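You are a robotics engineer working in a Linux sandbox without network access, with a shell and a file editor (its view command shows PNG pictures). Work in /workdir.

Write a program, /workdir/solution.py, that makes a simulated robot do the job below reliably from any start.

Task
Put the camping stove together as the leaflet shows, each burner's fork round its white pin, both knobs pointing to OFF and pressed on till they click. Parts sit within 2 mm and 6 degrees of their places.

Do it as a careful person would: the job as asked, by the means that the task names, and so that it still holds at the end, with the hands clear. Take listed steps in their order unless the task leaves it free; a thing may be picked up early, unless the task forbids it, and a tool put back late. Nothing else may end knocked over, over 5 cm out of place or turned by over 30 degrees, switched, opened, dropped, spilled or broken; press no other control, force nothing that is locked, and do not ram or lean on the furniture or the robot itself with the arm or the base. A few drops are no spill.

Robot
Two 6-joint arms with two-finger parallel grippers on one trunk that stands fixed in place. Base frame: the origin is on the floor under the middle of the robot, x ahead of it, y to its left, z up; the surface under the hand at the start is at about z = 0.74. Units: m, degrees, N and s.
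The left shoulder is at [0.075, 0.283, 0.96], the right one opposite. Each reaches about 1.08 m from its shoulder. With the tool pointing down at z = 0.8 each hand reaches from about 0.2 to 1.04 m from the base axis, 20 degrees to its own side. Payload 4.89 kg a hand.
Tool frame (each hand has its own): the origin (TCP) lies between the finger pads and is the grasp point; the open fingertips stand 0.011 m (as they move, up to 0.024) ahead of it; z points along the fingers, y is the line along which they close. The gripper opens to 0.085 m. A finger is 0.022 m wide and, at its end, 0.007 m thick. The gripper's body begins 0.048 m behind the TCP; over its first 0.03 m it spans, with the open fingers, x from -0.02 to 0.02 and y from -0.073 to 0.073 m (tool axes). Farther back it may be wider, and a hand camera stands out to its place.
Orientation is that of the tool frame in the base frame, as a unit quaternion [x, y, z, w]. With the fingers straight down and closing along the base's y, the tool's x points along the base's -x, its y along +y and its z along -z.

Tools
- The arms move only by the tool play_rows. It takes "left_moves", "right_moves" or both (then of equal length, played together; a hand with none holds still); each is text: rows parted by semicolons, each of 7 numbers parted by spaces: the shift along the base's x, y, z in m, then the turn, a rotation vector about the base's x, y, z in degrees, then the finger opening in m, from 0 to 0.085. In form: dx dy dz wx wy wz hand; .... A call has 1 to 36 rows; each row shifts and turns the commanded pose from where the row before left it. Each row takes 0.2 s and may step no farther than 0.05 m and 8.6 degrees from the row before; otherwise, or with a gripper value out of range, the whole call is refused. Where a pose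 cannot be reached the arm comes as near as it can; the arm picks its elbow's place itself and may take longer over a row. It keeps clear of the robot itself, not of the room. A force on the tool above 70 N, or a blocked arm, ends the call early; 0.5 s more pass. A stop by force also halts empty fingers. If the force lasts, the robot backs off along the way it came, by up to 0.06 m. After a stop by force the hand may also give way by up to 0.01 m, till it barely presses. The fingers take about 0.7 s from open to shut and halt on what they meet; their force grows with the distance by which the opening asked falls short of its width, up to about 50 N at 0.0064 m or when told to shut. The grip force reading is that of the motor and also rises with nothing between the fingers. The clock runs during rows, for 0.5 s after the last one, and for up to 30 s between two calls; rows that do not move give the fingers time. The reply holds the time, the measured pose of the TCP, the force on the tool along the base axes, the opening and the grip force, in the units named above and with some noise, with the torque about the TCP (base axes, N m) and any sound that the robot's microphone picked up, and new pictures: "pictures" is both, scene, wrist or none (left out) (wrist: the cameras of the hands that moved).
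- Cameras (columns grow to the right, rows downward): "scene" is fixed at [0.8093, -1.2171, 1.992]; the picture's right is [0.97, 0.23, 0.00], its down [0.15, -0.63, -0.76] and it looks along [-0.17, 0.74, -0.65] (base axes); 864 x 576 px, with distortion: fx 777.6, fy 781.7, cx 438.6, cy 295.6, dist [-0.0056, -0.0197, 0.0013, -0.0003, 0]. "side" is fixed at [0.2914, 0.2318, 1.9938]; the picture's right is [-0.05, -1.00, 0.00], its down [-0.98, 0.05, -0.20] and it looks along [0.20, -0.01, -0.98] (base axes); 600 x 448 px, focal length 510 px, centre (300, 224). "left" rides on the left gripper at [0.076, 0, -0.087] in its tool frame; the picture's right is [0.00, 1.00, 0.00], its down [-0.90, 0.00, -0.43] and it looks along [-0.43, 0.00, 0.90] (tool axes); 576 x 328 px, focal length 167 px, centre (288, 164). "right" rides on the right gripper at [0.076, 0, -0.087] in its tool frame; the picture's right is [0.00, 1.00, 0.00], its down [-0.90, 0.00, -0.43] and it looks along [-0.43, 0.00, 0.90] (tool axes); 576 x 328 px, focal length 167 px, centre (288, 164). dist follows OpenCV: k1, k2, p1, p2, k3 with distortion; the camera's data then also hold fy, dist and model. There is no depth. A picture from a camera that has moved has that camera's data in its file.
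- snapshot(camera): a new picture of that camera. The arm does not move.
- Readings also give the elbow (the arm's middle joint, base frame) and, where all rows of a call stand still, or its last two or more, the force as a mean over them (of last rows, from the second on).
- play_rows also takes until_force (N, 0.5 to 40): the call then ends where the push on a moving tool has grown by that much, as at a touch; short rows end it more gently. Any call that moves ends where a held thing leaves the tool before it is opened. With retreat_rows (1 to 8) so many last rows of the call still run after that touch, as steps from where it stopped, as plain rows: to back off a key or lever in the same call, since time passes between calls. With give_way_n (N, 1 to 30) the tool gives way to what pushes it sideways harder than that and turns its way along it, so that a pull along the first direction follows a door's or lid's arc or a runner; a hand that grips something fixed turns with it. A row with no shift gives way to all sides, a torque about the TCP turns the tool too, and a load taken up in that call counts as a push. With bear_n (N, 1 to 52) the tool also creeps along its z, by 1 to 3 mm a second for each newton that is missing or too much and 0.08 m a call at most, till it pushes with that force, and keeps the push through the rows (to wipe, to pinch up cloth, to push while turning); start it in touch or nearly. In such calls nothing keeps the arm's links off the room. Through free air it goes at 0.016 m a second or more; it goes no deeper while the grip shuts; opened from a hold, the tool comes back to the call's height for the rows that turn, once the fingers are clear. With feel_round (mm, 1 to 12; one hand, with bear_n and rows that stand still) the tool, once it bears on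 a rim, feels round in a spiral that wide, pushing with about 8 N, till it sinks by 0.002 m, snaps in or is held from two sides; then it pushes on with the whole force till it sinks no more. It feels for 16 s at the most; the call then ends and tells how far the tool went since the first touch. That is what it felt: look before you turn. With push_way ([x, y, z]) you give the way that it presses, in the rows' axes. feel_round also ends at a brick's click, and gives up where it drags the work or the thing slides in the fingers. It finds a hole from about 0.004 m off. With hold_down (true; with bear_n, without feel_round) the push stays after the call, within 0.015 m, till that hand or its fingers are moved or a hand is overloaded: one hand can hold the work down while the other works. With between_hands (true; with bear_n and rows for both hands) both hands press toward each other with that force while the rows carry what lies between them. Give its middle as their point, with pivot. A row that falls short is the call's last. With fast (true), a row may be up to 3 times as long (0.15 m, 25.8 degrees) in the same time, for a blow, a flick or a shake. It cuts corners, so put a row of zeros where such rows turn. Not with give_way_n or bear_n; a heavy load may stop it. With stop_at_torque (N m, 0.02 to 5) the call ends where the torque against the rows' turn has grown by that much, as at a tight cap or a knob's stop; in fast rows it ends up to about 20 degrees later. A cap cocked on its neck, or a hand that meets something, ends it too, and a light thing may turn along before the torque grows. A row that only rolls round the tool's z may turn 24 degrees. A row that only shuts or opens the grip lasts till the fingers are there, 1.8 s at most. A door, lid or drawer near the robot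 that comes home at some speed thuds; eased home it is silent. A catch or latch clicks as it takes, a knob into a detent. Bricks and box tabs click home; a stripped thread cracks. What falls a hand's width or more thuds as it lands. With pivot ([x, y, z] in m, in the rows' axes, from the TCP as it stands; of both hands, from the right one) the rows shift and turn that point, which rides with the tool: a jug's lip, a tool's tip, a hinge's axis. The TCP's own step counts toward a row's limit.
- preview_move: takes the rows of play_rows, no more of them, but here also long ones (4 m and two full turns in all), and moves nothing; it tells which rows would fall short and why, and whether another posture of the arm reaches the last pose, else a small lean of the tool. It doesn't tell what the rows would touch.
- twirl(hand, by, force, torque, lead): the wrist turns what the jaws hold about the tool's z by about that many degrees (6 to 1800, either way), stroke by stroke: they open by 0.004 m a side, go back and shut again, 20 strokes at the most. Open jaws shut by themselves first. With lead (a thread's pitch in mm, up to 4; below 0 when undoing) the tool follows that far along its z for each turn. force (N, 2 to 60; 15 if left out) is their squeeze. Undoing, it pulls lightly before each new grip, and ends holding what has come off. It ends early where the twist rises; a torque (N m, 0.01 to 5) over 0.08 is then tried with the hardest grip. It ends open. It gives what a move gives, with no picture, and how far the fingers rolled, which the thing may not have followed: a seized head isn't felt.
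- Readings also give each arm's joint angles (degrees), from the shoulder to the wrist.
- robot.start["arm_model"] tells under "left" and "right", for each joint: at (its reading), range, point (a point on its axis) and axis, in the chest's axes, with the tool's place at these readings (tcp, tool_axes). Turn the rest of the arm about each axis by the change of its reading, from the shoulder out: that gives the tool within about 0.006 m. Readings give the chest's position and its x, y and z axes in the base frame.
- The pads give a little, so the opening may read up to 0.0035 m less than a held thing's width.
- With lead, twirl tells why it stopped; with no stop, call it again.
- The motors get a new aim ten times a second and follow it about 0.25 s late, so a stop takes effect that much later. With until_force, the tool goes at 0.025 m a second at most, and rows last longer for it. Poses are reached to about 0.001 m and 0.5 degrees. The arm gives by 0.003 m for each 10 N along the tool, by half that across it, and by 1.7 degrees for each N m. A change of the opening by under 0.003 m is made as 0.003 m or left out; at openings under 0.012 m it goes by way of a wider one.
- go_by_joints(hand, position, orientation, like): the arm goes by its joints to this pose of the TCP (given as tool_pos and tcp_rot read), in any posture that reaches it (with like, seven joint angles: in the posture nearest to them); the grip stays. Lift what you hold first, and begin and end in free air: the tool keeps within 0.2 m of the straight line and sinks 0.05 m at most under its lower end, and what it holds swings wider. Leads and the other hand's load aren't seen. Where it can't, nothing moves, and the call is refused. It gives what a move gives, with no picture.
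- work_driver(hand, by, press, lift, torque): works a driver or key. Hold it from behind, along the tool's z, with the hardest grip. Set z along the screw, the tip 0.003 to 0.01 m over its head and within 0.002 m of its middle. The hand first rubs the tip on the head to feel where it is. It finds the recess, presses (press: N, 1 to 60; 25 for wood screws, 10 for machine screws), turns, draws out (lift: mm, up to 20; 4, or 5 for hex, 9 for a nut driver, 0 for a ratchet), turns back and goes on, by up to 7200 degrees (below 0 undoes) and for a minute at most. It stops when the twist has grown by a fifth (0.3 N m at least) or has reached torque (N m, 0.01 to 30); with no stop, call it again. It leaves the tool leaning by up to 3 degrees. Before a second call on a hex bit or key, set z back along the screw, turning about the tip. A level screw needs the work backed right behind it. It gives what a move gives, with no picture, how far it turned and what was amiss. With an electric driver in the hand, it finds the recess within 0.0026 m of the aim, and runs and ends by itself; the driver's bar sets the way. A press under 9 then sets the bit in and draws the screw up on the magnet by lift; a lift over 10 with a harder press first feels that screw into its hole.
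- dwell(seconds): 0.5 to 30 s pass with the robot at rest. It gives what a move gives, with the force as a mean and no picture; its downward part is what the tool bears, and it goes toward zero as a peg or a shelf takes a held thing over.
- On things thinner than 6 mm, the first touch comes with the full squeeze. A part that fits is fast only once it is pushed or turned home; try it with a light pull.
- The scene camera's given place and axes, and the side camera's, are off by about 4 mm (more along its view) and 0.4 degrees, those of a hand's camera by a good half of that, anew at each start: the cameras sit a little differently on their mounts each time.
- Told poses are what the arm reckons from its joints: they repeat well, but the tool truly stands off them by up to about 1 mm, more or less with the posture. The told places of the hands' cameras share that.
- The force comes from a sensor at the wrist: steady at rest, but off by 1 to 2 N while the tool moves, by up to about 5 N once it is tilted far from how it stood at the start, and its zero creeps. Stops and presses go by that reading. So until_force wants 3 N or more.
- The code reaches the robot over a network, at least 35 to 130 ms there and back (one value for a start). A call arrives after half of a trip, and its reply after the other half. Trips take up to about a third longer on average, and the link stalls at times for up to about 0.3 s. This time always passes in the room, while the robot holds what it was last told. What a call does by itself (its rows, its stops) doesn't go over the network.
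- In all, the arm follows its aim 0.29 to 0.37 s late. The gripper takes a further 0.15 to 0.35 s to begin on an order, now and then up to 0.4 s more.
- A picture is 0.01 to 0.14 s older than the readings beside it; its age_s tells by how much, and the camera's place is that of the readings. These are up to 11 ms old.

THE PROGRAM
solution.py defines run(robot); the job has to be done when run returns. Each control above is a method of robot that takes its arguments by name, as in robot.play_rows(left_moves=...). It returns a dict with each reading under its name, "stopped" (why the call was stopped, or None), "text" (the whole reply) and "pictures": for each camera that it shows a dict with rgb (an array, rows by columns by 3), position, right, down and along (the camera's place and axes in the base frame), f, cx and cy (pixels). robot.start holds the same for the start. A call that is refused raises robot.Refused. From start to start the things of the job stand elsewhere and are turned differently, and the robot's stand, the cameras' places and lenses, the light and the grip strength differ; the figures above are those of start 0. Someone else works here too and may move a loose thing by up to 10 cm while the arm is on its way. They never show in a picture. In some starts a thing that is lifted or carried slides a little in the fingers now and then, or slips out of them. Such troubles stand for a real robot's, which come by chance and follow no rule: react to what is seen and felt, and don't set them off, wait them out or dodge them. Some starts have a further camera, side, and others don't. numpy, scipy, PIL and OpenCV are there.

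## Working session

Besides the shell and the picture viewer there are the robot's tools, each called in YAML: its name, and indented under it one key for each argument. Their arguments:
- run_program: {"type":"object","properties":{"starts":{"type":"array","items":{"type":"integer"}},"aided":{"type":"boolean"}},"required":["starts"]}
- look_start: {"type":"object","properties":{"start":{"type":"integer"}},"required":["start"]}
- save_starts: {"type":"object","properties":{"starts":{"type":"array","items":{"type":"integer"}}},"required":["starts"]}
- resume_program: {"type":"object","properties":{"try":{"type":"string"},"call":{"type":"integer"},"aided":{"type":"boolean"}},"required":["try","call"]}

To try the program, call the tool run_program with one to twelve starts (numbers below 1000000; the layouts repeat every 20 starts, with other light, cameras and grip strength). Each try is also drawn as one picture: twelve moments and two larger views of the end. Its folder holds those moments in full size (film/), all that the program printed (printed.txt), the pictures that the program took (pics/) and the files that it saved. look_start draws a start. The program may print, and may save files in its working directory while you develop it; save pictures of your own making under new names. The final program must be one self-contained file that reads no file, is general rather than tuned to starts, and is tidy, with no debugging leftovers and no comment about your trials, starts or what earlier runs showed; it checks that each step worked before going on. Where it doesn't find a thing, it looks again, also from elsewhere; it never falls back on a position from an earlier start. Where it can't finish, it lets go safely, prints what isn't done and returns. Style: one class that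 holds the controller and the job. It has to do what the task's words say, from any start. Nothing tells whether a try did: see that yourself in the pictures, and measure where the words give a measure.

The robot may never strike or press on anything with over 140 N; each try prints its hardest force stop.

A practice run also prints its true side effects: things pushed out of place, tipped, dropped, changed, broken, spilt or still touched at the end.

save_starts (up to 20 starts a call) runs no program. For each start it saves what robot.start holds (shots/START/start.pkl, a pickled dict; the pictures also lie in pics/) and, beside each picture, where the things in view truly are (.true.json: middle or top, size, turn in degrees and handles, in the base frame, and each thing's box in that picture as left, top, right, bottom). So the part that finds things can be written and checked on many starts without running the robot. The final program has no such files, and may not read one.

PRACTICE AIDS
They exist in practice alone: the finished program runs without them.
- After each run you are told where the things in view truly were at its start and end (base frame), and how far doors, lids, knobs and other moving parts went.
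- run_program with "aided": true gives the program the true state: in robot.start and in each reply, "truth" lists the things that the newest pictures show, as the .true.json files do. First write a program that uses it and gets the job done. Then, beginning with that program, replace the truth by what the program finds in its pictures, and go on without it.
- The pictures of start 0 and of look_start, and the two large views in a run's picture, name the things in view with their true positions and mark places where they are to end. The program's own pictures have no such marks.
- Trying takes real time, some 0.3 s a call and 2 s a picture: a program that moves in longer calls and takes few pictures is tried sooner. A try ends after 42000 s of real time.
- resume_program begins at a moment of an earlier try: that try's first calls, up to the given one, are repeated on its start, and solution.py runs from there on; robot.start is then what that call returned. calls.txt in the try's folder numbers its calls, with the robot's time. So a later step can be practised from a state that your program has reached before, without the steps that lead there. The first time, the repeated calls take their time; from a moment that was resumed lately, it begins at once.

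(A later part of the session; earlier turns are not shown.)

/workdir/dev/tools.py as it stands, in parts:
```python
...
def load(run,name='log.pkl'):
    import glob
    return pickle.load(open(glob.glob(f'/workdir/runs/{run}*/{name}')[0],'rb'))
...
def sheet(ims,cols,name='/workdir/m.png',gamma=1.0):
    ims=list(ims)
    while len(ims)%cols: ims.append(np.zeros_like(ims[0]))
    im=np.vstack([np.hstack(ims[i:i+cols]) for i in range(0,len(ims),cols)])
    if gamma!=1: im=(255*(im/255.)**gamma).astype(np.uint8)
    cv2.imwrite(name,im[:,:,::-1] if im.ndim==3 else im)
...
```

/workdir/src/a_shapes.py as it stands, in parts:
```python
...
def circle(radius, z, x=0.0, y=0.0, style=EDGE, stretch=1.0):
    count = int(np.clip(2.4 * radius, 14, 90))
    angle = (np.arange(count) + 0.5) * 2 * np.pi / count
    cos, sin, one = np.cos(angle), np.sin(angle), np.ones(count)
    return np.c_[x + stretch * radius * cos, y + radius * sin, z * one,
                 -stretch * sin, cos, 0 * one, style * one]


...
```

View /workdir/start0/pics/000_scene.png

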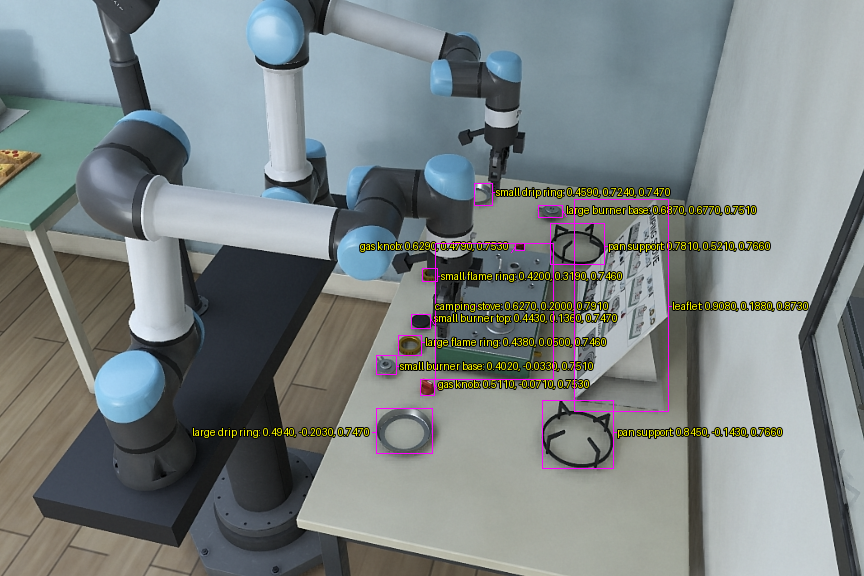

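```bash
cd /workdir; python3 -c "
import pickle,json,glob,numpy as np
s=pickle.load(open('shots/0/start.pkl','rb'))
print([k for k in s])
print(json.dumps(s['arm_model'],indent=0).replace('\n',' ')[:3500])
print(s['text'][:3000])
for i in range(20):
    s=pickle.load(open(f'shots/{i}/start.pkl','rb'))
    print(i,s['left_tool_pos'],s['left_tcp_rot'],s['right_tool_pos'],s['left_joint angles'],s['chest position'],list(s['pictures']))
"; cat runs/005_start0/printed.txt | head -120; head -30 runs/005_start0/calls.txt
```

```text
['stopped', 'text', 'time', 'left_tool_pos', 'left_tcp_rot', 'left_contact_force', 'left_torque', 'left_opening', 'left_grip_force', 'left_joint angles', 'left_elbow', 'right_tool_pos', 'right_tcp_rot', 'right_contact_force', 'right_torque', 'right_opening', 'right_grip_force', 'right_joint angles', 'right_elbow', 'chest position', 'chest axes', 'pictures', 'arm_model']
{ "left": { "at": [ -6.38, 4.23, 0.0, 100.84, 105.0, 89.89, -6.38 ], "range": [ [ -170.0, 170.0 ], [ -95.0, 112.0 ], [ 0.0, 0.0 ], [ 2.0, 164.0 ], [ -66.0, 273.0 ], [ -170.0, 170.0 ], [ -175.0, 175.0 ] ], "point": [ [ 0.06, 0.42, 0.0 ], [ 0.0753, 0.2829, 0.0 ], [ 0.0753, 0.2829, 0.0 ], [ 0.0919, 0.4165, 0.4238 ], [ 0.4681, 0.4586, 0.3219 ], [ 0.4822, 0.3324, 0.3219 ], [ 0.5815, 0.3432, 0.2218 ] ], "axis": [ [ 0.0, 0.0, -1.0 ], [ -0.1111, 0.9938, 0.0 ], [ 0.0, 0.0, 0.0 ], [ -0.1111, 0.9938, 0.0 ], [ 0.1111, -0.9938, 0.0 ], [ 0.9938, 0.1111, -0.0013 ], [ 0.0011, 0.0021, 1.0 ] ], "slides": [ false, false, false, false, false, false, false ], "tcp": [ 0.5813, 0.3429, 0.0797 ], "tool_axes": [ [ -1.0, 0.0, 0.0011 ], [ 0.0, 1.0, -0.0021 ], [ -0.0011, -0.0021, -1.0 ] ] }, "right": { "at": [ 6.37, 8.02, 0.0, 86.92, 94.97, 89.99, 6.32 ], "range": [ [ -170.0, 170.0 ], [ -95.0, 112.0 ], [ 0.0, 0.0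 ], [ 2.0, 164.0 ], [ -66.0, 273.0 ], [ -170.0, 170.0 ], [ -175.0, 175.0 ] ], "point": [ [ 0.06, -0.42, 0.0 ], [ 0.0447, -0.2829, 0.0 ], [ 0.0447, -0.2829, 0.0 ], [ 0.1181, -0.4065, 0.4208 ], [ 0.5063, -0.3631, 0.3871 ], [ 0.4922, -0.2369, 0.3871 ], [ 0.5916, -0.2258, 0.2872 ] ], "axis": [ [ 0.0, 0.0, 1.0 ], [ -0.111, 0.9938, 0.0 ], [ 0.0, 0.0, 0.0 ], [ -0.111, 0.9938, 0.0 ], [ 0.111, -0.9938, 0.0 ], [ -0.9938, -0.111, -0.0006 ], [ 0.0006, 0.0002, -1.0 ] ], "slides": [ false, false, false, false, false, false, false ], "tcp": [ 0.5917, -0.2257, 0.1452 ], "tool_axes": [ [ -1.0, -0.0009, -0.0006 ], [ -0.0009, 1.0, 0.0002 ], [ 0.0006, 0.0002, -1.0 ] ] } }
time: 0.0
left_tool_pos: [0.5813, 0.343, 1.0398]
left_tcp_rot: [0.0, 1.0, -0.001, -0.001]
left_contact_force: [0.0, 0.0, 0.0]
left_torque: [0.0, 0.0, 0.0]
left_opening: 0.0853
left_grip_force: 0.0
left_joint angles: [-6.4, 4.2, 0.0, 100.8, 105.0, 89.9, -6.4]
left_elbow: [0.0921, 0.417, 1.3842]
right_tool_pos: [0.5916, -0.2257, 1.105]
right_tcp_rot: [-0.001, 1.0, 0.0, 0.0]
right_contact_force: [0.0, 0.0, 0.0]
right_torque: [0.0, 0.0, 0.0]
right_opening: 0.0853
right_grip_force: 0.1
right_joint angles: [6.4, 8.0, 0.0, 86.9, 95.0, 90.0, 6.3]
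right_elbow: [0.1178, -0.4059, 1.381]
chest position: [0.0, -0.0, 0.9601]
chest axes: [[1.0, 0.0, 0.0], [0.0, 1.0, 0.0], [0.0, 0.0, 1.0]]
0 [0.5813, 0.343, 1.0398] [0.0, 1.0, -0.001, -0.001] [0.5916, -0.2257, 1.105] [-6.4, 4.2, 0.0, 100.8, 105.0, 89.9, -6.4] [0.0, -0.0, 0.9601] ['scene', 'right', 'left', 'side']
1 [0.5604, 0.0159, 1.0371] [-0.001, 1.0, 0.0, 0.0] [0.5501, -0.5424, 1.0882] [26.9, 20.0, 0.0, 81.8, 101.8, 90.0, 26.9] [0.0, 0.0001, 0.96] ['scene', 'right', 'left', 'side']
2 [0.5605, 0.0043, 1.0457] [-0.001, 1.0, 0.001, 0.0] [0.4447, -0.3932, 1.0523] [27.8, 20.8, 0.0, 79.3, 100.1, 90.0, 27.9] [0.0001, -0.0, 0.9601] ['scene', 'right', 'left', 'side']
3 [0.5252, 0.197, 1.095] [-0.002, 1.0, 0.0, 0.0] [0.6388, -0.2931, 1.0709] [10.6, 1.2, 0.0, 95.8, 97.1, 90.0, 10.7] [-0.0, -0.0001, 0.96] ['scene', 'right', 'left', 'side']
4 [0.6223, 0.1472, 1.0526] [0.0, 1.0, 0.0, -0.001] [0.5268, -0.3245, 1.071] [13.5, 17.2, 0.0, 83.3, 100.4, 90.0, 13.5] [0.0001, -0.0001, 0.9599] ['scene', 'right', 'left', 'side']
5 [0.683, 0.2056, 1.029] [0.001, 1.0, 0.001, 0.0] [0.5032, -0.344, 1.0161] [7.3, 22.4, 0.0, 79.6, 102.0, 90.0, 7.1] [0.0001, -0.0001, 0.96] ['scene', 'right', 'left', 'side']
6 [0.6358, 0.1018, 1.0338] [0.0, 1.0, -0.001, 0.001] [0.4895, -0.2726, 1.1035] [17.2, 22.1, 0.0, 79.5, 101.6, 90.0, 17.2] [-0.0001, 0.0002, 0.96] ['scene', 'right', 'left', 'side']
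7 [0.621, 0.3885, 1.082] [0.0, 1.0, 0.0, 0.0] [0.605, -0.1833, 1.0181] [-10.6, 7.8, 0.0, 90.5, 98.3, 90.0, -10.6] [0.0001, -0.0001, 0.9601] ['scene', 'right', 'left', 'side']
8 [0.6548, 0.1998, 1.0251] [0.0, 1.0, 0.0, 0.0] [0.6482, -0.3301, 1.0306] [8.1, 19.2, 0.0, 84.7, 103.9, 90.0, 8.2] [0.0, 0.0001, 0.9601] ['scene', 'right', 'left', 'side']
9 [0.5321, 0.1766, 1.091] [0.0, 1.0, 0.0, 0.0] [0.6023, -0.289, 1.1168] [12.7, 3.4, 0.0, 94.1, 97.6, 90.0, 12.7] [-0.0002, -0.0001, 0.96] ['scene', 'right', 'left', 'side']
10 [0.518, 0.2133, 1.1146] [0.0, 1.0, 0.0, 0.0] [0.5272, -0.1902, 1.1014] [8.8, -0.9, 0.0, 95.0, 94.1, 90.0, 8.8] [0.0, 0.0002, 0.9598] ['scene', 'right', 'left', 'side']
11 [0.5302, 0.1819, 1.0598] [0.0, 1.0, 0.0, 0.0] [0.5859, -0.3373, 1.0345] [12.1, 3.6, 0.0, 98.6, 102.2, 90.0, 12.1] [0.0, -0.0001, 0.96] ['scene', 'right', 'left', 'side']
12 [0.5477, 0.1191, 1.0346] [-0.001, 1.0, -0.001, 0.0] [0.5415, -0.3575, 1.0878] [18.1, 10.6, 0.0, 94.3, 105.0, 90.0, 18.2] [-0.0001, -0.0, 0.96] ['scene', 'right', 'left', 'side']
13 [0.5411, 0.1462, 1.1195] [0.001, 1.0, 0.0, 0.001] [0.6983, -0.3369, 1.0267] [15.7, 6.1, 0.0, 87.0, 93.2, 90.0, 15.5] [-0.0001, -0.0001, 0.9599] ['scene', 'right', 'left', 'side']
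14 [0.5571, 0.2551, 1.0988] [-0.001, 1.0, 0.0, 0.001] [0.5953, -0.3126, 1.0803] [3.5, 2.2, 0.0, 94.2, 96.5, 90.0, 3.6] [0.0001, 0.0001, 0.9601] ['scene', 'right', 'left', 'side']
15 [0.544, 0.1354, 1.094] [0.0, 1.0, 0.0, 0.0] [0.6068, -0.3203, 1.0898] [16.7, 7.6, 0.0, 89.1, 96.7, 90.0, 16.7] [-0.0, 0.0001, 0.9601] ['scene', 'right', 'left', 'side']
16 [0.6179, 0.186, 1.0325] [-0.001, 1.0, -0.001, -0.001] [0.6005, -0.4122, 1.0856] [9.9, 15.0, 0.0, 89.2, 104.1, 89.9, 10.0] [-0.0, 0.0, 0.96] ['scene', 'right', 'left', 'side']
17 [0.5425, 0.1409, 1.0344] [0.0, 1.0, 0.0, 0.0] [0.5527, -0.4112, 1.0381] [16.1, 8.5, 0.0, 96.9, 105.4, 90.0, 16.1] [0.0, 0.0001, 0.96] ['scene', 'right', 'left', 'side']
18 [0.5591, -0.0432, 1.0766] [-0.001, 1.0, 0.0, 0.0] [0.447, -0.4658, 1.0106] [31.5, 24.5, 0.0, 69.5, 94.1, 90.0, 31.6] [-0.0002, -0.0003, 0.96] ['scene', 'right', 'left', 'side']
19 [0.5876, 0.2209, 1.0184] [0.001, 1.0, 0.0, 0.001] [0.5711, -0.2509, 1.0678] [6.9, 10.0, 0.0, 97.6, 107.6, 90.0, 6.9] [0.0001, -0.0001, 0.96] ['scene', 'right', 'left', 'side']
large drip ring grip 0.0035 46.0 [-0.9, -0.1, 0.2]
   lifted 0.0035 [-0.6, 0.5, -1.8] [-0.03, -0.11, -0.06]
   hover 0.0035 [-0.5  0.1 40.2]
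stopped stopped in row 15 (right hand): the force on the tool changed by as much as was asked; the commanded pose now lies on the row's line, as far along as the tool got
   down [-0.3  0.   0.9] [-0.7, 0.1, 0.6]
    [{'name': 'large drip ring', 'centre': [0.639, 0.299, 0.817], 'size': [0.116, 0.116, 0.015], 'yaw': 103.0, 'tilt': 0, 'foot_top_z': [0.81, 0.825]}]
small drip ring grip 0.0035 45.3 [-0.2, 0.5, 1.0]
   lifted 0.0035 [-0.8, 0.3, -0.6] [-0.01, -0.09, 0.02]
   hover 0.0035 [-0.7  0.1 39.4]
stopped stopped in row 15 (left hand): the force on the tool changed by as much as was asked; the commanded pose now lies on the row's line, as far along as the tool got
   down [-0.9  0.2  0.4] [-0.3, 0.4, 1.0]
    [{'name': 'small drip ring', 'centre': [0.64, 0.101, 0.817], 'size': [0.104, 0.104, 0.015], 'yaw': 123.0, 'tilt': 0, 'foot_top_z': [0.81, 0.825]}]
large burner base grip 0.056 49.2 [0.4, 0.5, 1.7]
   lifted 0.056 [-0.3, 0.5, -0.4] [-0.07, -0.04, -0.01]
   hover 0.056 [-0.5  0.1 17.8]
stopped stopped in row 8 (left hand): the force on the tool changed by as much as was asked; the commanded pose now lies on the row's line, as far along as the tool got
   down [-0.4 -0.1  0.2] [1.0, 0.2, 0.8]
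    [{'name': 'large burner base', 'centre': [0.633, 0.3, 0.829], 'size': [0.056, 0.068, 0.023], 'yaw': -90.0, 'tilt': 0, 'foot_top_z': [0.818, 0.841]}]
small burner base grip 0.044 49.7 [0.2, -0.1, 0.3]
   lifted 0.044 [0.0, -0.3, -1.3] [0.04, 0.0, -0.02]
   hover 0.044 [-0.1 -0.7 17.3]
stopped stopped in row 5 (right hand): the force on the tool changed by as much as was asked; the commanded pose now lies on the row's line, as far along as the tool got
   down [ 0.6 -0.2 10.5] [1.4, 0.6, 0.1]
    [{'name': 'small burner base', 'centre': [0.634, 0.1, 0.829], 'size': [0.044, 0.056, 0.023], 'yaw': -89.0, 'tilt': 0, 'foot_top_z': [0.818, 0.841]}]
large flame ring grip 0.054 49.4 [0.5, 0.2, 0.7]
   lifted 0.054 [-0.3, 0.0, -0.2] [-0.01, -0.05, -0.01]
   hover 0.054 [ 0.   0.9 13.3]
stopped stopped in row 6 (left hand): the force on the tool changed by as much as was asked; the commanded pose now lies on the row's line, as far along as the tool got
   down [0.3 0.5 1.1] [-0.5, 0.3, 1.3]
    [{'name': 'large flame ring', 'centre': [0.639, 0.301, 0.841], 'size': [0.054, 0.054, 0.013], 'yaw': -90.0, 'tilt': 0, 'foot_top_z': [0.835, 0.848]}]
small flame ring grip 0.0405 49.3 [0.5, 0.7, 0.9]
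   lifted 0.0405 [-0.5, 0.0, -0.9] [-0.01, -0.07, -0.02]
   hover 0.0405 [-0.5 -0.3 12.6]
stopped stopped in row 6 (left hand): the force on the tool changed by as much as was asked; the commanded pose now lies on the row's line, as far along as the tool got
   down [ 0.  -0.5  0. ] [0.5, 0.9, 0.6]
    [{'name': 'small flame ring', 'centre': [0.64, 0.1, 0.841], 'size': [0.042, 0.042, 0.013], 'yaw': -45.0, 'tilt': 0, 'foot_top_z': [0.835, 0.848]}]
large burner top grip 0.0575 49.2 [-0.6, 0.9, 1.9]
   lifted 0.0575 [0.2, 0.0, -1.0] [-0.01, 0.03, -0.01]
   hover 0.0575 [ 0.5  0.9 11.9]
stopped stopped in row 6 (left hand): the force on the tool changed by as much as was asked; the commanded pose now lies on the row's line, as far along as the tool got
   down [0.7 0.9 0.3] [-0.4, 1.2, 0.8]
    [{'name': 'large burner top', 'centre': [0.64, 0.301, 0.849], 'size': [0.058, 0.058, 0.014], 'yaw': -117.0, 'tilt': 0, 'foot_top_z': [0.842, 0.856]}]
small burner top grip 0.0455 50.2 [0.1, -0.1, 0.0]
   lifted 0.0455 [0.0, -0.1, -1.2] [0.01, -0.01, 0.0]
   hover 0.0455 [-0.9  0.  12.1]
stopped stopped in row 6 (right hand): the force on the tool changed by as much as was asked; the commanded pose now lies on the row's line, as far along as the tool got
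   down [-0.5  0.1  1.3] [-0.1, 0.1, 0.5]
    [{'name': 'small burner top', 'centre': [0.64, 0.099, 0.849], 'size': [0.046, 0.046, 0.014], 'yaw': -173.0, 'tilt': 0, 'foot_top_z': [0.842, 0.856]}]
pan support grip 0.0047 47.1 [-0.3, -0.2, 0.9]
   lifted 0.0047 [0.5, 0.3, -1.0] [-0.08, 0.02, -0.02]
   hover 0.0047 [-0.6  0.1 11.9]
stopped stopped in row 6 (left hand): the force on the tool changed by as much as was asked; the commanded pose now lies on the row's line, as far along as the tool got
   down [-0.6 -0.3  0.4] [1.2, -0.4, -0.5]
    [{'name': 'pan support', 'centre': [0.64, 0.301, 0.836], 'size': [0.145, 0.145, 0.053], 'yaw': -90.0, 'tilt': 0, 'foot_top_z': [0.81, 0.863]}, {'name': 'pan support', 'centre': [0.845, -0.143, 0.766], 'size': [0.145, 0.145, 0.053], 'yaw': -97.0, 'tilt': 0, 'foot_top_z': [0.74, 0.793]}]
pan support grip 0.0047 46.8 [0.5, 0.1, 0.0]
   lifted 0.0047 [0.4, 0.1, -2.3] [0.04, 0.0, 0.0]
   hover 0.0047 [ 0.4 -0.1 12.4]
stopped stopped in row 5 (right hand): the force on the tool changed by as much as was asked; the commanded pose now lies on the row's line, as far along as the tool got
   down [0.3 0.3 5.4] [0.0, 1.0, -2.1]
    [{'name': 'pan support', 'centre': [0.64, 0.301, 0.836], 'size': [0.145, 0.145, 0.053], 'yaw': -90.0, 'tilt': 0, 'foot_top_z': [0.81, 0.863]}, {'name': 'pan support', 'centre': [0.64, 0.1, 0.836], 'size': [0.145, 0.145, 0.053], 'yaw': -180.0, 'tilt': 0, 'foot_top_z': [0.81, 0.863]}]
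gas knob grip 0.0088 50.0 [-0.1, 0.3, 0.8]
   lifted 0.0088 [0.0, 1.0, -0.2] [-0.14, 0.0, -0.01]
   hover 0.0088 [-1.6  0.7 21.1]
stopped stopped in row 5 (left hand): the force on the tool changed by as much as was asked; the commanded pose now lies on the row's line, as far along as the tool got
   down [-0.1  0.2 13.5] [0.8, -0.3, 1.0]
stopped stopped in row 4 (left hand): the force on the tool changed by as much as was asked; the commanded pose now lies on the row's line, as far along as the tool got
   press 10 [ 0.1  0.1 13. ] [0.7, -0.5, 0.9] [] ['stopped', 'text', 'time', 'chest position', 'chest axes', 'stopped in row 4 (left hand)', 'truth', 'pictures']
stopped stopped in row 12 (left hand): the force on the tool changed by as much as was asked; the commanded pose now lies on the row's line, as far along as the tool got
   press 20 [0.2 0.  2.8] [-0.1, -0.1, 2.4] [] ['stopped', 'text', 'time', 'chest position', 'chest axes', 'stopped in row 12 (left hand)', 'truth', 'pictures']
   press 35 [ 0.5 -0.3  1.1] [-3.5, -2.2, 32.2] [] ['stopped', 'text', 'time', 'chest position', 'chest axes', 'heard', 'truth', 'pictures']
    [{'name': 'gas knob', 'centre': [0.538, 0.245, 0.825], 'size': [0.03, 0.03, 0.027], 'yaw': -90.0, 'tilt': 0, 'foot_top_z': [0.811, 0.838]}, {'name': 'gas knob', 'centre': [0.511, -0.071, 0.753], 'size': [0.03, 0.03, 0.027], 'yaw': -109.0, 'tilt': 0, 'foot_top_z': [0.74, 0.767]}]
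gas knob grip 0.0088 50.2 [0.2, 0.1, 0.2]
   lifted 0.0088 [0.1, -0.2, -0.8] [0.04, 0.01, 0.0]
   hover 0.0088 [-1.5  0.3 20.1]
stopped stopped in row 6 (right hand): the force on the tool changed by as much as was asked; the commanded pose now lies on the row's line, as far along as the tool got
   down [-0.8  0.4 12.7] [0.1, 0.0, -0.4]
stopped stopped in row 10 (right hand): the force on the tool changed by as much as was asked; the commanded pose now lies on the row's line, as far along as the tool got
   press 10 [-0.2  0.5  2. ] [-0.2, -0.3, 1.4] [] ['stopped', 'text', 'time', 'chest position', 'chest axes', 'stopped in row 10 (right hand)', 'truth', 'pictures']
stopped stopped in row 7 (right hand): the force on the tool changed by as much as was asked; the commanded pose now lies on the row's line, as far along as the tool got
   press 20 [-0.1  0.4  2. ] [0.0, -0.2, 1.8] [] ['stopped', 'text', 'time', 'chest position', 'chest axes', 'stopped in row 7 (right hand)', 'truth', 'pictures']
   press 35 [-0.4  0.6  0.9] [-5.0, -2.0, 26.8] [] ['stopped', 'text', 'time', 'chest position', 'chest axes', 'heard', 'truth', 'pictures']
    [{'name': 'gas knob', 'centre': [0.538, 0.245, 0.825], 'size': [0.03, 0.03, 0.027], 'yaw': -90.0, 'tilt': 0, 'foot_top_z': [0.811, 0.838]}, {'name': 'gas knob', 'centre': [0.538, 0.155, 0.825], 'size': [0.03, 0.03, 0.027], 'yaw': -90.0, 'tilt': 0, 'foot_top_z': [0.811, 0.838]}]
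1 1.0 s play_rows
2 3.2 s play_rows
3 3.3 s snapshot
4 4.9 s play_rows
5 6.9 s play_rows
6 8.5 s play_rows
7 8.6 s snapshot
8 9.8 s play_rows
9 10.0 s snapshot
10 12.3 s play_rows
11 12.5 s snapshot
12 14.5 s play_rows
13 14.6 s snapshot
14 16.2 s play_rows
15 16.3 s snapshot
16 17.7 s play_rows
17 20.9 s play_rows
18 22.1 s play_rows
19 22.2 s snapshot
20 26.1 s play_rows
21 26.3 s snapshot
22 28.1 s play_rows
23 29.2 s play_rows
24 29.4 s snapshot
25 30.8 s play_rows
26 35.4 s play_rows
27 35.5 s snapshot
28 36.7 s play_rows
29 39.0 s play_rows
30 40.5 s play_rows
```

```bash
cd /workdir; cat > dev/lay.py <<'E'
import json,glob,numpy as np,cv2
def things(i):
    out=[]
    for f in sorted(glob.glob(f'/workdir/shots/{i}/pics/*.true.json')):
        for t in json.load(open(f))['things']:
            if not any(o['name']==t['name'] and np.allclose(o['centre'],t['centre'],atol=0.003) for o in out): out.append(t)
    return out
if __name__=='__main__':
    ims=[]
    for i in range(20):
        im=np.full((260,400,3),255,np.uint8); k=280
        P=lambda x,y:(int(200-(y-0.14)*k),int(255-(x-0.2)*k))
        for t in things(i):
            x,y,z=t['centre']; n=t['name']
            if n in('camping stove','leaflet'):
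                sx,sy=(0.115,0.2) if n!='leaflet' else (0.09,0.21)
                cv2.rectangle(im,P(x-sx,y-sy),P(x+sx,y+sy),(0,0,0),1)
            else:
                r={'drip':0.055,'base':0.03,'flame':0.025,'top':0.026,'support':0.073,'knob':0.015}
                c={'drip':(120,120,120),'base':(255,0,0),'flame':(0,160,220),'top':(0,0,0),'support':(0,140,0),'knob':(0,0,255)}
                kk=[q for q in r if q in n]
                if kk: cv2.circle(im,P(x,y),int(r[kk[0]]*k),c[kk[0]],2 if 'large' in n else 1)
                else: print(i,t)
        for y in(0.42,-0.42): cv2.circle(im,P(0.06,y),int(0.27*k),(200,200,200),1)
        cv2.putText(im,str(i),(5,15),0,0.5,(0,0,0)); cv2.rectangle(im,(0,0),(399,259),(0,0,0)); ims.append(im)
    cv2.imwrite('/workdir/m.png',np.vstack([np.hstack(ims[i:i+4]) for i in range(0,20,4)]))
    for t in things(0): print(t)
E
python3 dev/lay.py
```

```text
{'name': 'large drip ring', 'centre': [0.494, -0.203, 0.747], 'size': [0.116, 0.116, 0.015], 'yaw': 104.0, 'tilt': 0, 'foot_top_z': [0.74, 0.755], 'box': [0, 47, 49, 110]}
{'name': 'large burner base', 'centre': [0.687, 0.677, 0.751], 'size': [0.056, 0.068, 0.023], 'yaw': -92.0, 'tilt': 0, 'foot_top_z': [0.74, 0.763], 'box': [410, 154, 435, 179]}
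{'name': 'large flame ring', 'centre': [0.438, 0.05, 0.746], 'size': [0.054, 0.054, 0.013], 'yaw': -90.0, 'tilt': 0, 'foot_top_z': [0.74, 0.753], 'box': [110, 26, 147, 63]}
{'name': 'large burner top', 'centre': [0.45, 0.473, 0.747], 'size': [0.058, 0.058, 0.014], 'yaw': -117.0, 'tilt': 0, 'foot_top_z': [0.74, 0.754], 'box': [340, 33, 372, 71]}
{'name': 'pan support', 'centre': [0.781, 0.521, 0.766], 'size': [0.145, 0.145, 0.053], 'yaw': -162.0, 'tilt': 0, 'foot_top_z': [0.74, 0.793], 'box': [326, 174, 382, 228]}
{'name': 'small drip ring', 'centre': [0.459, 0.724, 0.747], 'size': [0.104, 0.104, 0.015], 'yaw': 121.0, 'tilt': 0, 'foot_top_z': [0.74, 0.755], 'box': [456, 22, 523, 88]}
{'name': 'small burner base', 'centre': [0.402, -0.033, 0.751], 'size': [0.044, 0.056, 0.023], 'yaw': -137.0, 'tilt': 0, 'foot_top_z': [0.74, 0.763], 'box': [51, 0, 83, 38]}
{'name': 'small flame ring', 'centre': [0.42, 0.319, 0.746], 'size': [0.042, 0.042, 0.013], 'yaw': -46.0, 'tilt': 0, 'foot_top_z': [0.74, 0.753], 'box': [261, 18, 285, 48]}
{'name': 'small burner top', 'centre': [0.443, 0.136, 0.747], 'size': [0.046, 0.046, 0.014], 'yaw': -173.0, 'tilt': 0, 'foot_top_z': [0.74, 0.754], 'box': [161, 33, 189, 63]}
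{'name': 'pan support', 'centre': [0.845, -0.143, 0.766], 'size': [0.145, 0.145, 0.053], 'yaw': -97.0, 'tilt': 0, 'foot_top_z': [0.74, 0.793], 'box': [75, 195, 145, 243]}
{'name': 'gas knob', 'centre': [0.629, 0.479, 0.753], 'size': [0.03, 0.03, 0.027], 'yaw': -55.0, 'tilt': 0, 'foot_top_z': [0.74, 0.767], 'box': [337, 136, 352, 151]}
{'name': 'gas knob', 'centre': [0.511, -0.071, 0.753], 'size': [0.03, 0.03, 0.027], 'yaw': -109.0, 'tilt': 0, 'foot_top_z': [0.74, 0.767], 'box': [70, 80, 95, 97]}
{'name': 'camping stove', 'centre': [0.627, 0.2, 0.791], 'size': [0.4, 0.232, 0.103], 'yaw': -90.0, 'tilt': 0, 'foot_top_z': [0.74, 0.843], 'box': [89, 88, 319, 192]}
{'name': 'leaflet', 'centre': [0.908, 0.188, 0.873], 'size': [0.42, 0.193, 0.265], 'yaw': -86.0, 'tilt': 0, 'foot_top_z': [0.74, 1.005], 'box': [135, 201, 314, 328]}
```

View /workdir/m.png

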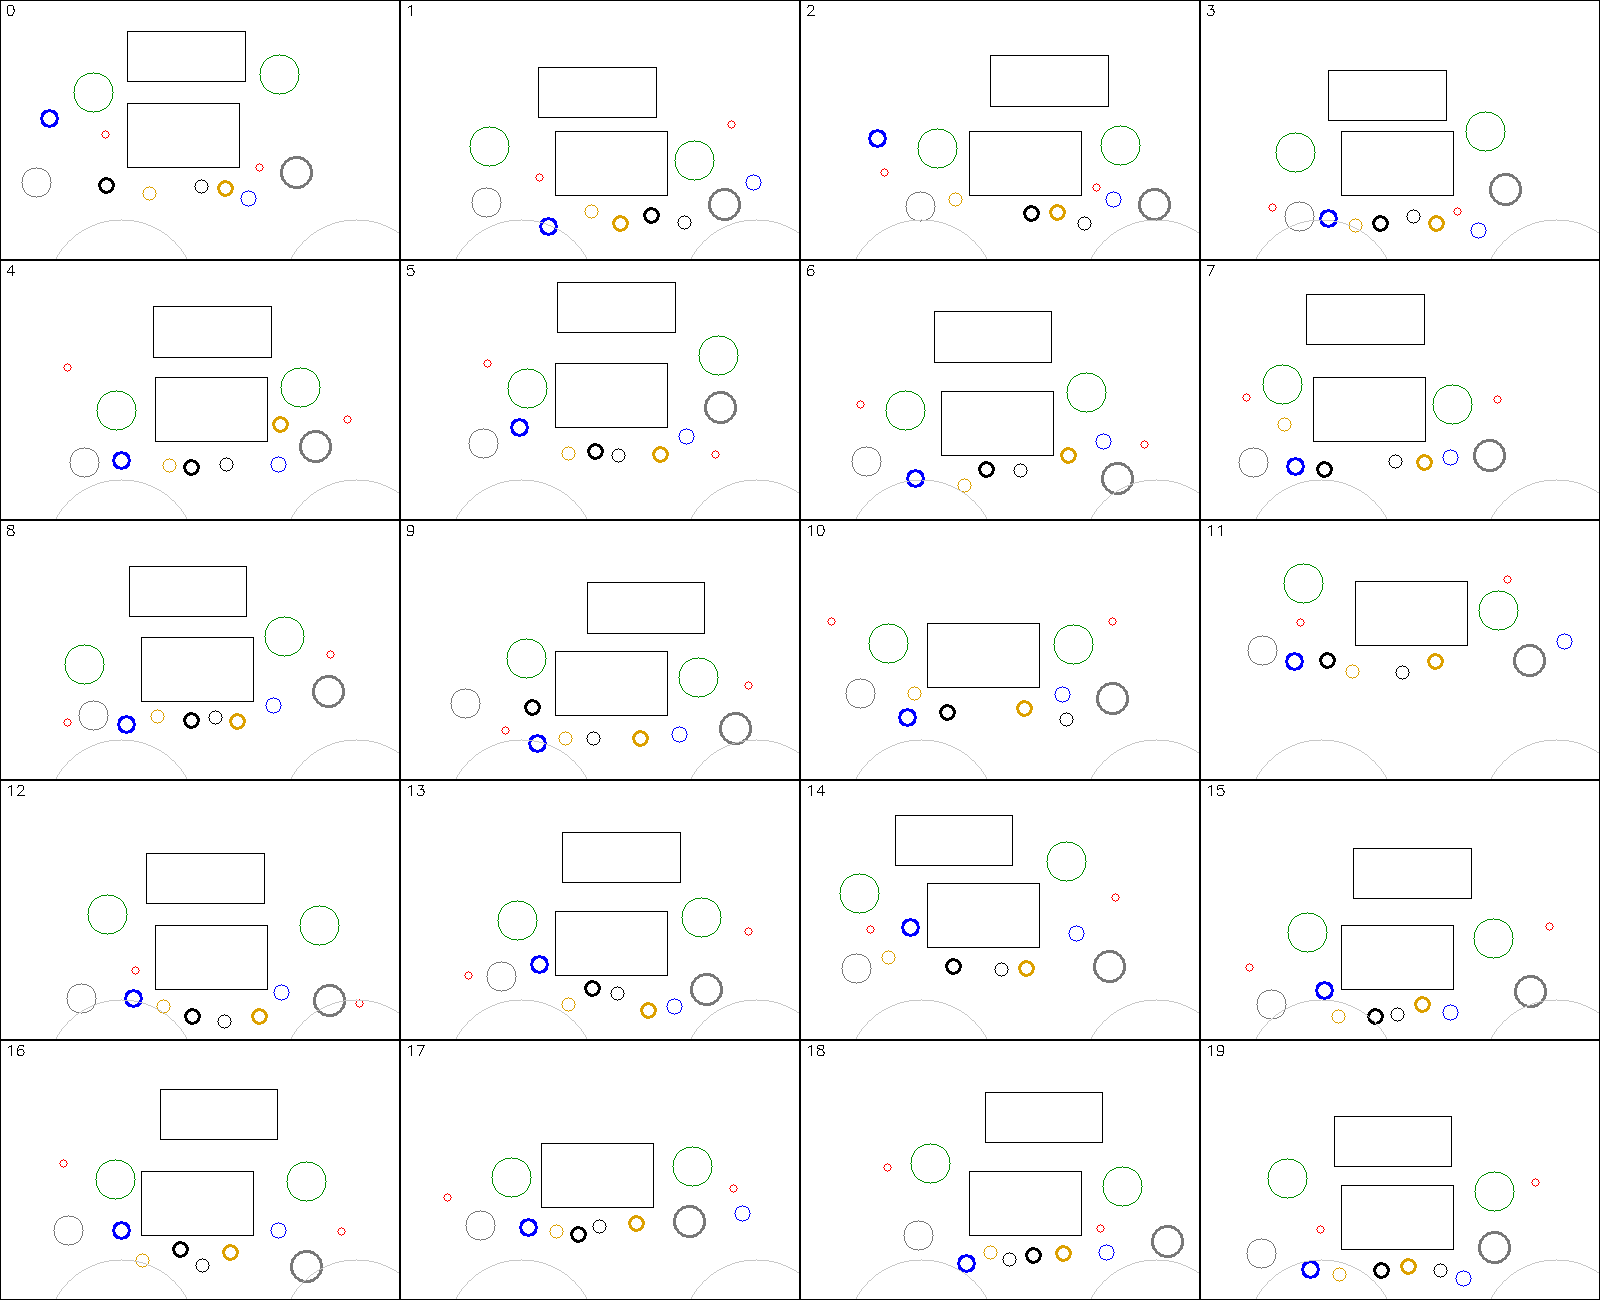

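```bash
cd /workdir; cat dev/e3.py; cut -c1-260 runs/004_start0/printed.txt | head -70; python3 -c "
import sys; sys.path.insert(0,'dev')
import pickle,numpy as np
from lay import things
from tools import sheet
ims=[]
for i in range(20):
    s=pickle.load(open(f'shots/{i}/start.pkl','rb'))
    p=s['pictures']['left']; q=s['pictures']['right']
    print(i,[k for k in p if k not in('rgb','position','right','down','along','f','cx','cy')],p['f'],q['f'],p['cx'],p['cy'],p['rgb'].shape,[(t['name'][:7],t['yaw']) for t in things(i) if 'base' in t['name'] or 'knob' in t['name']], {t['foot_top_z'][0] for t in things(i)})
    ims.append(p['rgb'][::-1,::-1][40:,50:-50])
sheet(ims,4)
"
```

```text
def run(robot):
    b=Base(robot)
    b.go('right',[0.62,-0.35,0.85],orient(0,0))
    for op in (0.085,0.066,0.056,0.044,0.02,0.009,0.0):
        b.go('right',[0.62,-0.35,0.775],op=op,hold=4)
        r=b.go('right',[0.62,-0.35,0.74],step=0.002,until_force=3)
        print(op,r['right_opening'],r['right_tool_pos'],r['right_contact_force'],r['right_grip_force'])
    print(r['text'])
    r=b.go('right',[0.62,-0.35,0.85],op=0.085); print(r['right_tool_pos'])
    for d in ([0,0,0],[0,0,0],[.001,0,0],[.0005,0,0],[-.0005,0,0],[-.0003,0,0],[0,.0003,0],[0,-.0005,0],[0,0,-0.01],[0,0,-0.01],[0,0,0.01]):
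        r=b.go('right',b.pos['right']+d); print(d,np.round(b.pos['right'],4),r['right_tool_pos'],r['right_tcp_rot'],r['time'])
    r=robot.preview_move(right_moves='-0.4 0 -0.08 0 0 0 0.08; 0 0.9 0 0 0 0 0.08;0 0 0 0 0 170 0.08;0 0 0 0 0 100 0.08'); print(r)
    r=robot.preview_move(right_moves='0.01 0 0 0 0 0 0.08'); print(r)
    # look at the left hand
    b.go('left',[0.55,0.15,0.98],orient(0,0),hold=1)
    R=orient(90,64.5)
    b.go('right',[0.55,-0.25,1.05],R)
    b.camat('right',[0.52,-0.13,1.04],R,hold=2); b.snap('right','hand')
    for yaw,op in ((0,0.0),(90,0.085),(90,0.056),(90,0.02),(90,0.0),(-90,0.02)):
        b.go('left',[0.52,0.15,0.98],orient(yaw,0),op=op,hold=5); p=b.snap('right','hand'); p['other']=(b.last['left_tool_pos'],b.last['left_tcp_rot'],op)
        b.snap('left','self')
    b.save()
stopped stopped in row 15 (right hand): the force on the tool changed by as much as was asked; the commanded pose now lies on the row's line, as far along as the tool got
0.085 0.0853 [0.6202, -0.3504, 0.7508] [0.4, 0.7, 1.0] 0.2
stopped stopped in row 11 (right hand): the force on the tool changed by as much as was asked; the commanded pose now lies on the row's line, as far along as the tool got
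0.066 0.0665 [0.6204, -0.3504, 0.7572] [0.4, 0.2, 0.8] 0.4
stopped stopped in row 10 (right hand): the force on the tool changed by as much as was asked; the commanded pose now lies on the row's line, as far along as the tool got
0.056 0.0565 [0.6198, -0.3493, 0.7597] [0.3, 0.2, 0.2] 0.1
stopped stopped in row 9 (right hand): the force on the tool changed by as much as was asked; the commanded pose now lies on the row's line, as far along as the tool got
0.044 0.0445 [0.6202, -0.3502, 0.7618] [0.5, 0.0, 0.1] 0.0
stopped stopped in row 8 (right hand): the force on the tool changed by as much as was asked; the commanded pose now lies on the row's line, as far along as the tool got
0.02 0.0205 [0.6198, -0.3502, 0.7641] [0.3, 0.4, 0.2] 0.1
stopped stopped in row 8 (right hand): the force on the tool changed by as much as was asked; the commanded pose now lies on the row's line, as far along as the tool got
0.009 0.0088 [0.6197, -0.3499, 0.7642] [0.2, 0.4, 0.7] 0.1
stopped stopped in row 8 (right hand): the force on the tool changed by as much as was asked; the commanded pose now lies on the row's line, as far along as the tool got
0.0 0.0 [0.6202, -0.3495, 0.7638] [0.1, 0.7, 0.1] 40.0
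time: 33.4
left_tool_pos: [0.5813, 0.3431, 1.0398]
left_tcp_rot: [0.0, 1.0, -0.001, -0.001]
left_contact_force: [-0.2, -0.4, 0.8]
left_torque: [0.05, -0.01, -0.01]
left_opening: 0.0853
left_grip_force: 0.0
left_joint angles: [-6.4, 4.2, 0.0, 100.8, 105.0, 89.9, -6.4]
left_elbow: [0.0921, 0.417, 1.3842]
right_tool_pos: [0.6202, -0.3495, 0.7638]
right_tcp_rot: [-0.001, 1.0, 0.0, 0.0]
right_contact_force: [0.1, 0.7, 0.1]
right_torque: [-0.09, 0.02, 0.02]
right_opening: 0.0
right_grip_force: 40.0
right_joint angles: [-6.6, 31.1, 0.0, 113.2, 144.3, 90.0, -6.6]
right_elbow: [0.2789, -0.4378, 1.324]
right joints allow a turn about the tool's z of: [180.0, -160.0]
chest position: [0.0, -0.0, 0.9601]
chest axes: [[1.0, 0.0, 0.0], [0.0, 1.0, 0.0], [0.0, 0.0, 1.0]]
stopped in row 8 (right hand): the force on the tool changed by as much as was asked; the commanded pose now lies on the row's line, as far along as the tool got
[0.6198, -0.35, 0.8503]
[0, 0, 0] [ 0.62 -0.35  0.85] [0.6199, -0.35, 0.8502] [-0.001, 1.0, -0.002, -0.001] 36.2
[0, 0, 0] [ 0.62 -0.35  0.85] [0.6199, -0.35, 0.8502] [-0.001, 1.0, -0.002, -0.001] 37.2
[0.001, 0, 0] [ 0.621 -0.35   0.85 ] [0.6211, -0.3499, 0.8504] [-0.001, 1.0, -0.002, -0.001] 38.2
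[0.0005, 0, 0] [ 0.6215 -0.35    0.85  ] [0.6211, -0.3499, 0.8503] [-0.001, 1.0, -0.002, -0.001] 39.2
[-0.0005, 0, 0] [ 0.621 -0.35   0.85 ] [0.6211, -0.3499, 0.8503] [-0.001, 1.0, -0.002, -0.001] 40.2
[-0.0003, 0, 0] [ 0.6207 -0.35    0.85  ] [0.6211, -0.3499, 0.8503] [-0.001, 1.0, -0.002, -0.001] 41.1
[0, 0.0003, 0] [ 0.6207 -0.3497  0.85  ] [0.6211, -0.3499, 0.8504] [-0.001, 1.0, -0.002, -0.001] 42.1
[0, -0.0005, 0] [ 0.6207 -0.3502  0.85  ] [0.6211, -0.3499, 0.8503] [-0.001, 1.0, -0.002, -0.001] 43.1
[0, 0, -0.01] [ 0.6207 -0.3502  0.84  ] [0.6205, -0.3508, 0.8398] [-0.001, 1.0, -0.002, -0.002] 44.1
[0, 0, -0.01] [ 0.6207 -0.3502  0.83  ] [0.6203, -0.3508, 0.8302] [-0.001, 1.0, -0.002, -0.002] 45.1
[0, 0, 0.01] [ 0.6207 -0.3502  0.84  ] [0.621, -0.3506, 0.8399] [-0.001, 1.0, -0.002, -0.001] 46.0
{'stopped': None, 'text': "right hand would fall short: row 1, 2, 3, 4 (row 1: the arm would meet the robot's body; short by 0.103 m and 0.0 degrees; no clear posture reaches the last pose from here)", 'right hand would fall short': "row 1, 2, 3, 4 (row 1: the
{'stopped': None, 'text': 'every row is in reach', 'every row is in reach': '', 'pictures': {}}
0 ['age_s'] 166.8 166.8 288.0 164.0 (328, 576, 3) [('large b', -92.0), ('small b', -137.0), ('gas kno', -55.0), ('gas kno', -109.0)] {0.74}
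1 ['age_s'] 166.8 166.8 288.0 164.0 (328, 576, 3) [('large b', 153.0), ('small b', -82.0), ('gas kno', 167.0), ('gas kno', -110.0)] {0.74}
2 ['age_s'] 166.8 166.8 288.0 164.0 (328, 576, 3) [('large b', 180.0), ('small b', 87.0), ('gas kno', 29.0), ('gas kno', -91.0)] {0.74}
3 ['age_s'] 166.8 166.8 288.0 164.0 (328, 576, 3) [('large b', -87.0), ('small b', -18.0), ('gas kno', -177.0), ('gas kno', -130.0)] {0.74}
4 ['age_s'] 166.8 166.8 288.0 164.0 (328, 576, 3) [('large b', 63.0), ('small b', 145.0), ('gas kno', 33.0), ('gas kno', 97.0)] {0.74}
5 ['age_s'] 166.8 166.8 288.0 164.0 (328, 576, 3) [('large b', 6.0), ('small b', -84.0), ('gas kno', -2.0), ('gas kno', 129.0)] {0.74}
6 ['age_s'] 166.8 166.8 288.0 164.0 (328, 576, 3) [('large b', -172.0), ('small b', 80.0), ('gas kno', 33.0), ('gas kno', 115.0)] {0.74}
7 ['age_s'] 166.8 166.8 288.0 164.0 (328, 576, 3) [('large b', 148.0), ('small b', -7.0), ('gas kno', -160.0), ('gas kno', -155.0)] {0.74}
8 ['age_s'] 166.8 166.8 288.0 164.0 (328, 576, 3) [('large b', -41.0), ('small b', 149.0), ('gas kno', -164.0), ('gas kno', -25.0)] {0.74}
9 ['age_s'] 166.8 166.8 288.0 164.0 (328, 576, 3) [('large b', -159.0), ('small b', -179.0), ('gas kno', -12.0), ('gas kno', 0.0)] {0.74}
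10 ['age_s'] 166.8 166.8 288.0 164.0 (328, 576, 3) [('large b', 158.0), ('small b', -30.0), ('gas kno', 60.0), ('gas kno', 178.0)] {0.74}
11 ['age_s'] 166.8 166.8 288.0 164.0 (328, 576, 3) [('large b', -95.0), ('small b', 17.0), ('gas kno', -37.0), ('gas kno', 20.0)] {0.74}
12 ['age_s'] 166.8 166.8 288.0 164.0 (328, 576, 3) [('large b', 131.0), ('small b', 163.0), ('gas kno', 174.0), ('gas kno', 92.0)] {0.74}
13 ['age_s'] 166.8 166.8 288.0 164.0 (328, 576, 3) [('large b', 91.0), ('small b', 10.0), ('gas kno', 113.0), ('gas kno', -149.0)] {0.74}
14 ['age_s'] 166.8 166.8 288.0 164.0 (328, 576, 3) [('large b', -89.0), ('small b', 89.0), ('gas kno', -2.0), ('gas kno', -40.0)] {0.74}
15 ['age_s'] 166.8 166.8 288.0 164.0 (328, 576, 3) [('large b', 168.0), ('small b', -113.0), ('gas kno', -119.0), ('gas kno', -121.0)] {0.74}
16 ['age_s'] 166.8 166.8 288.0 164.0 (328, 576, 3) [('large b', -88.0), ('small b', -174.0), ('gas kno', 121.0), ('gas kno', 63.0)] {0.74}
17 ['age_s'] 166.8 166.8 288.0 164.0 (328, 576, 3) [('large b', 32.0), ('small b', 130.0), ('gas kno', 33.0), ('gas kno', -179.0)] {0.74}
18 ['age_s'] 166.8 166.8 288.0 164.0 (328, 576, 3) [('large b', 168.0), ('small b', 74.0), ('gas kno', -3.0), ('gas kno', -38.0)] {0.74}
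19 ['age_s'] 166.8 166.8 288.0 164.0 (328, 576, 3) [('large b', -74.0), ('small b', 5.0), ('gas kno', -26.0), ('gas kno', -59.0)] {0.74}
```

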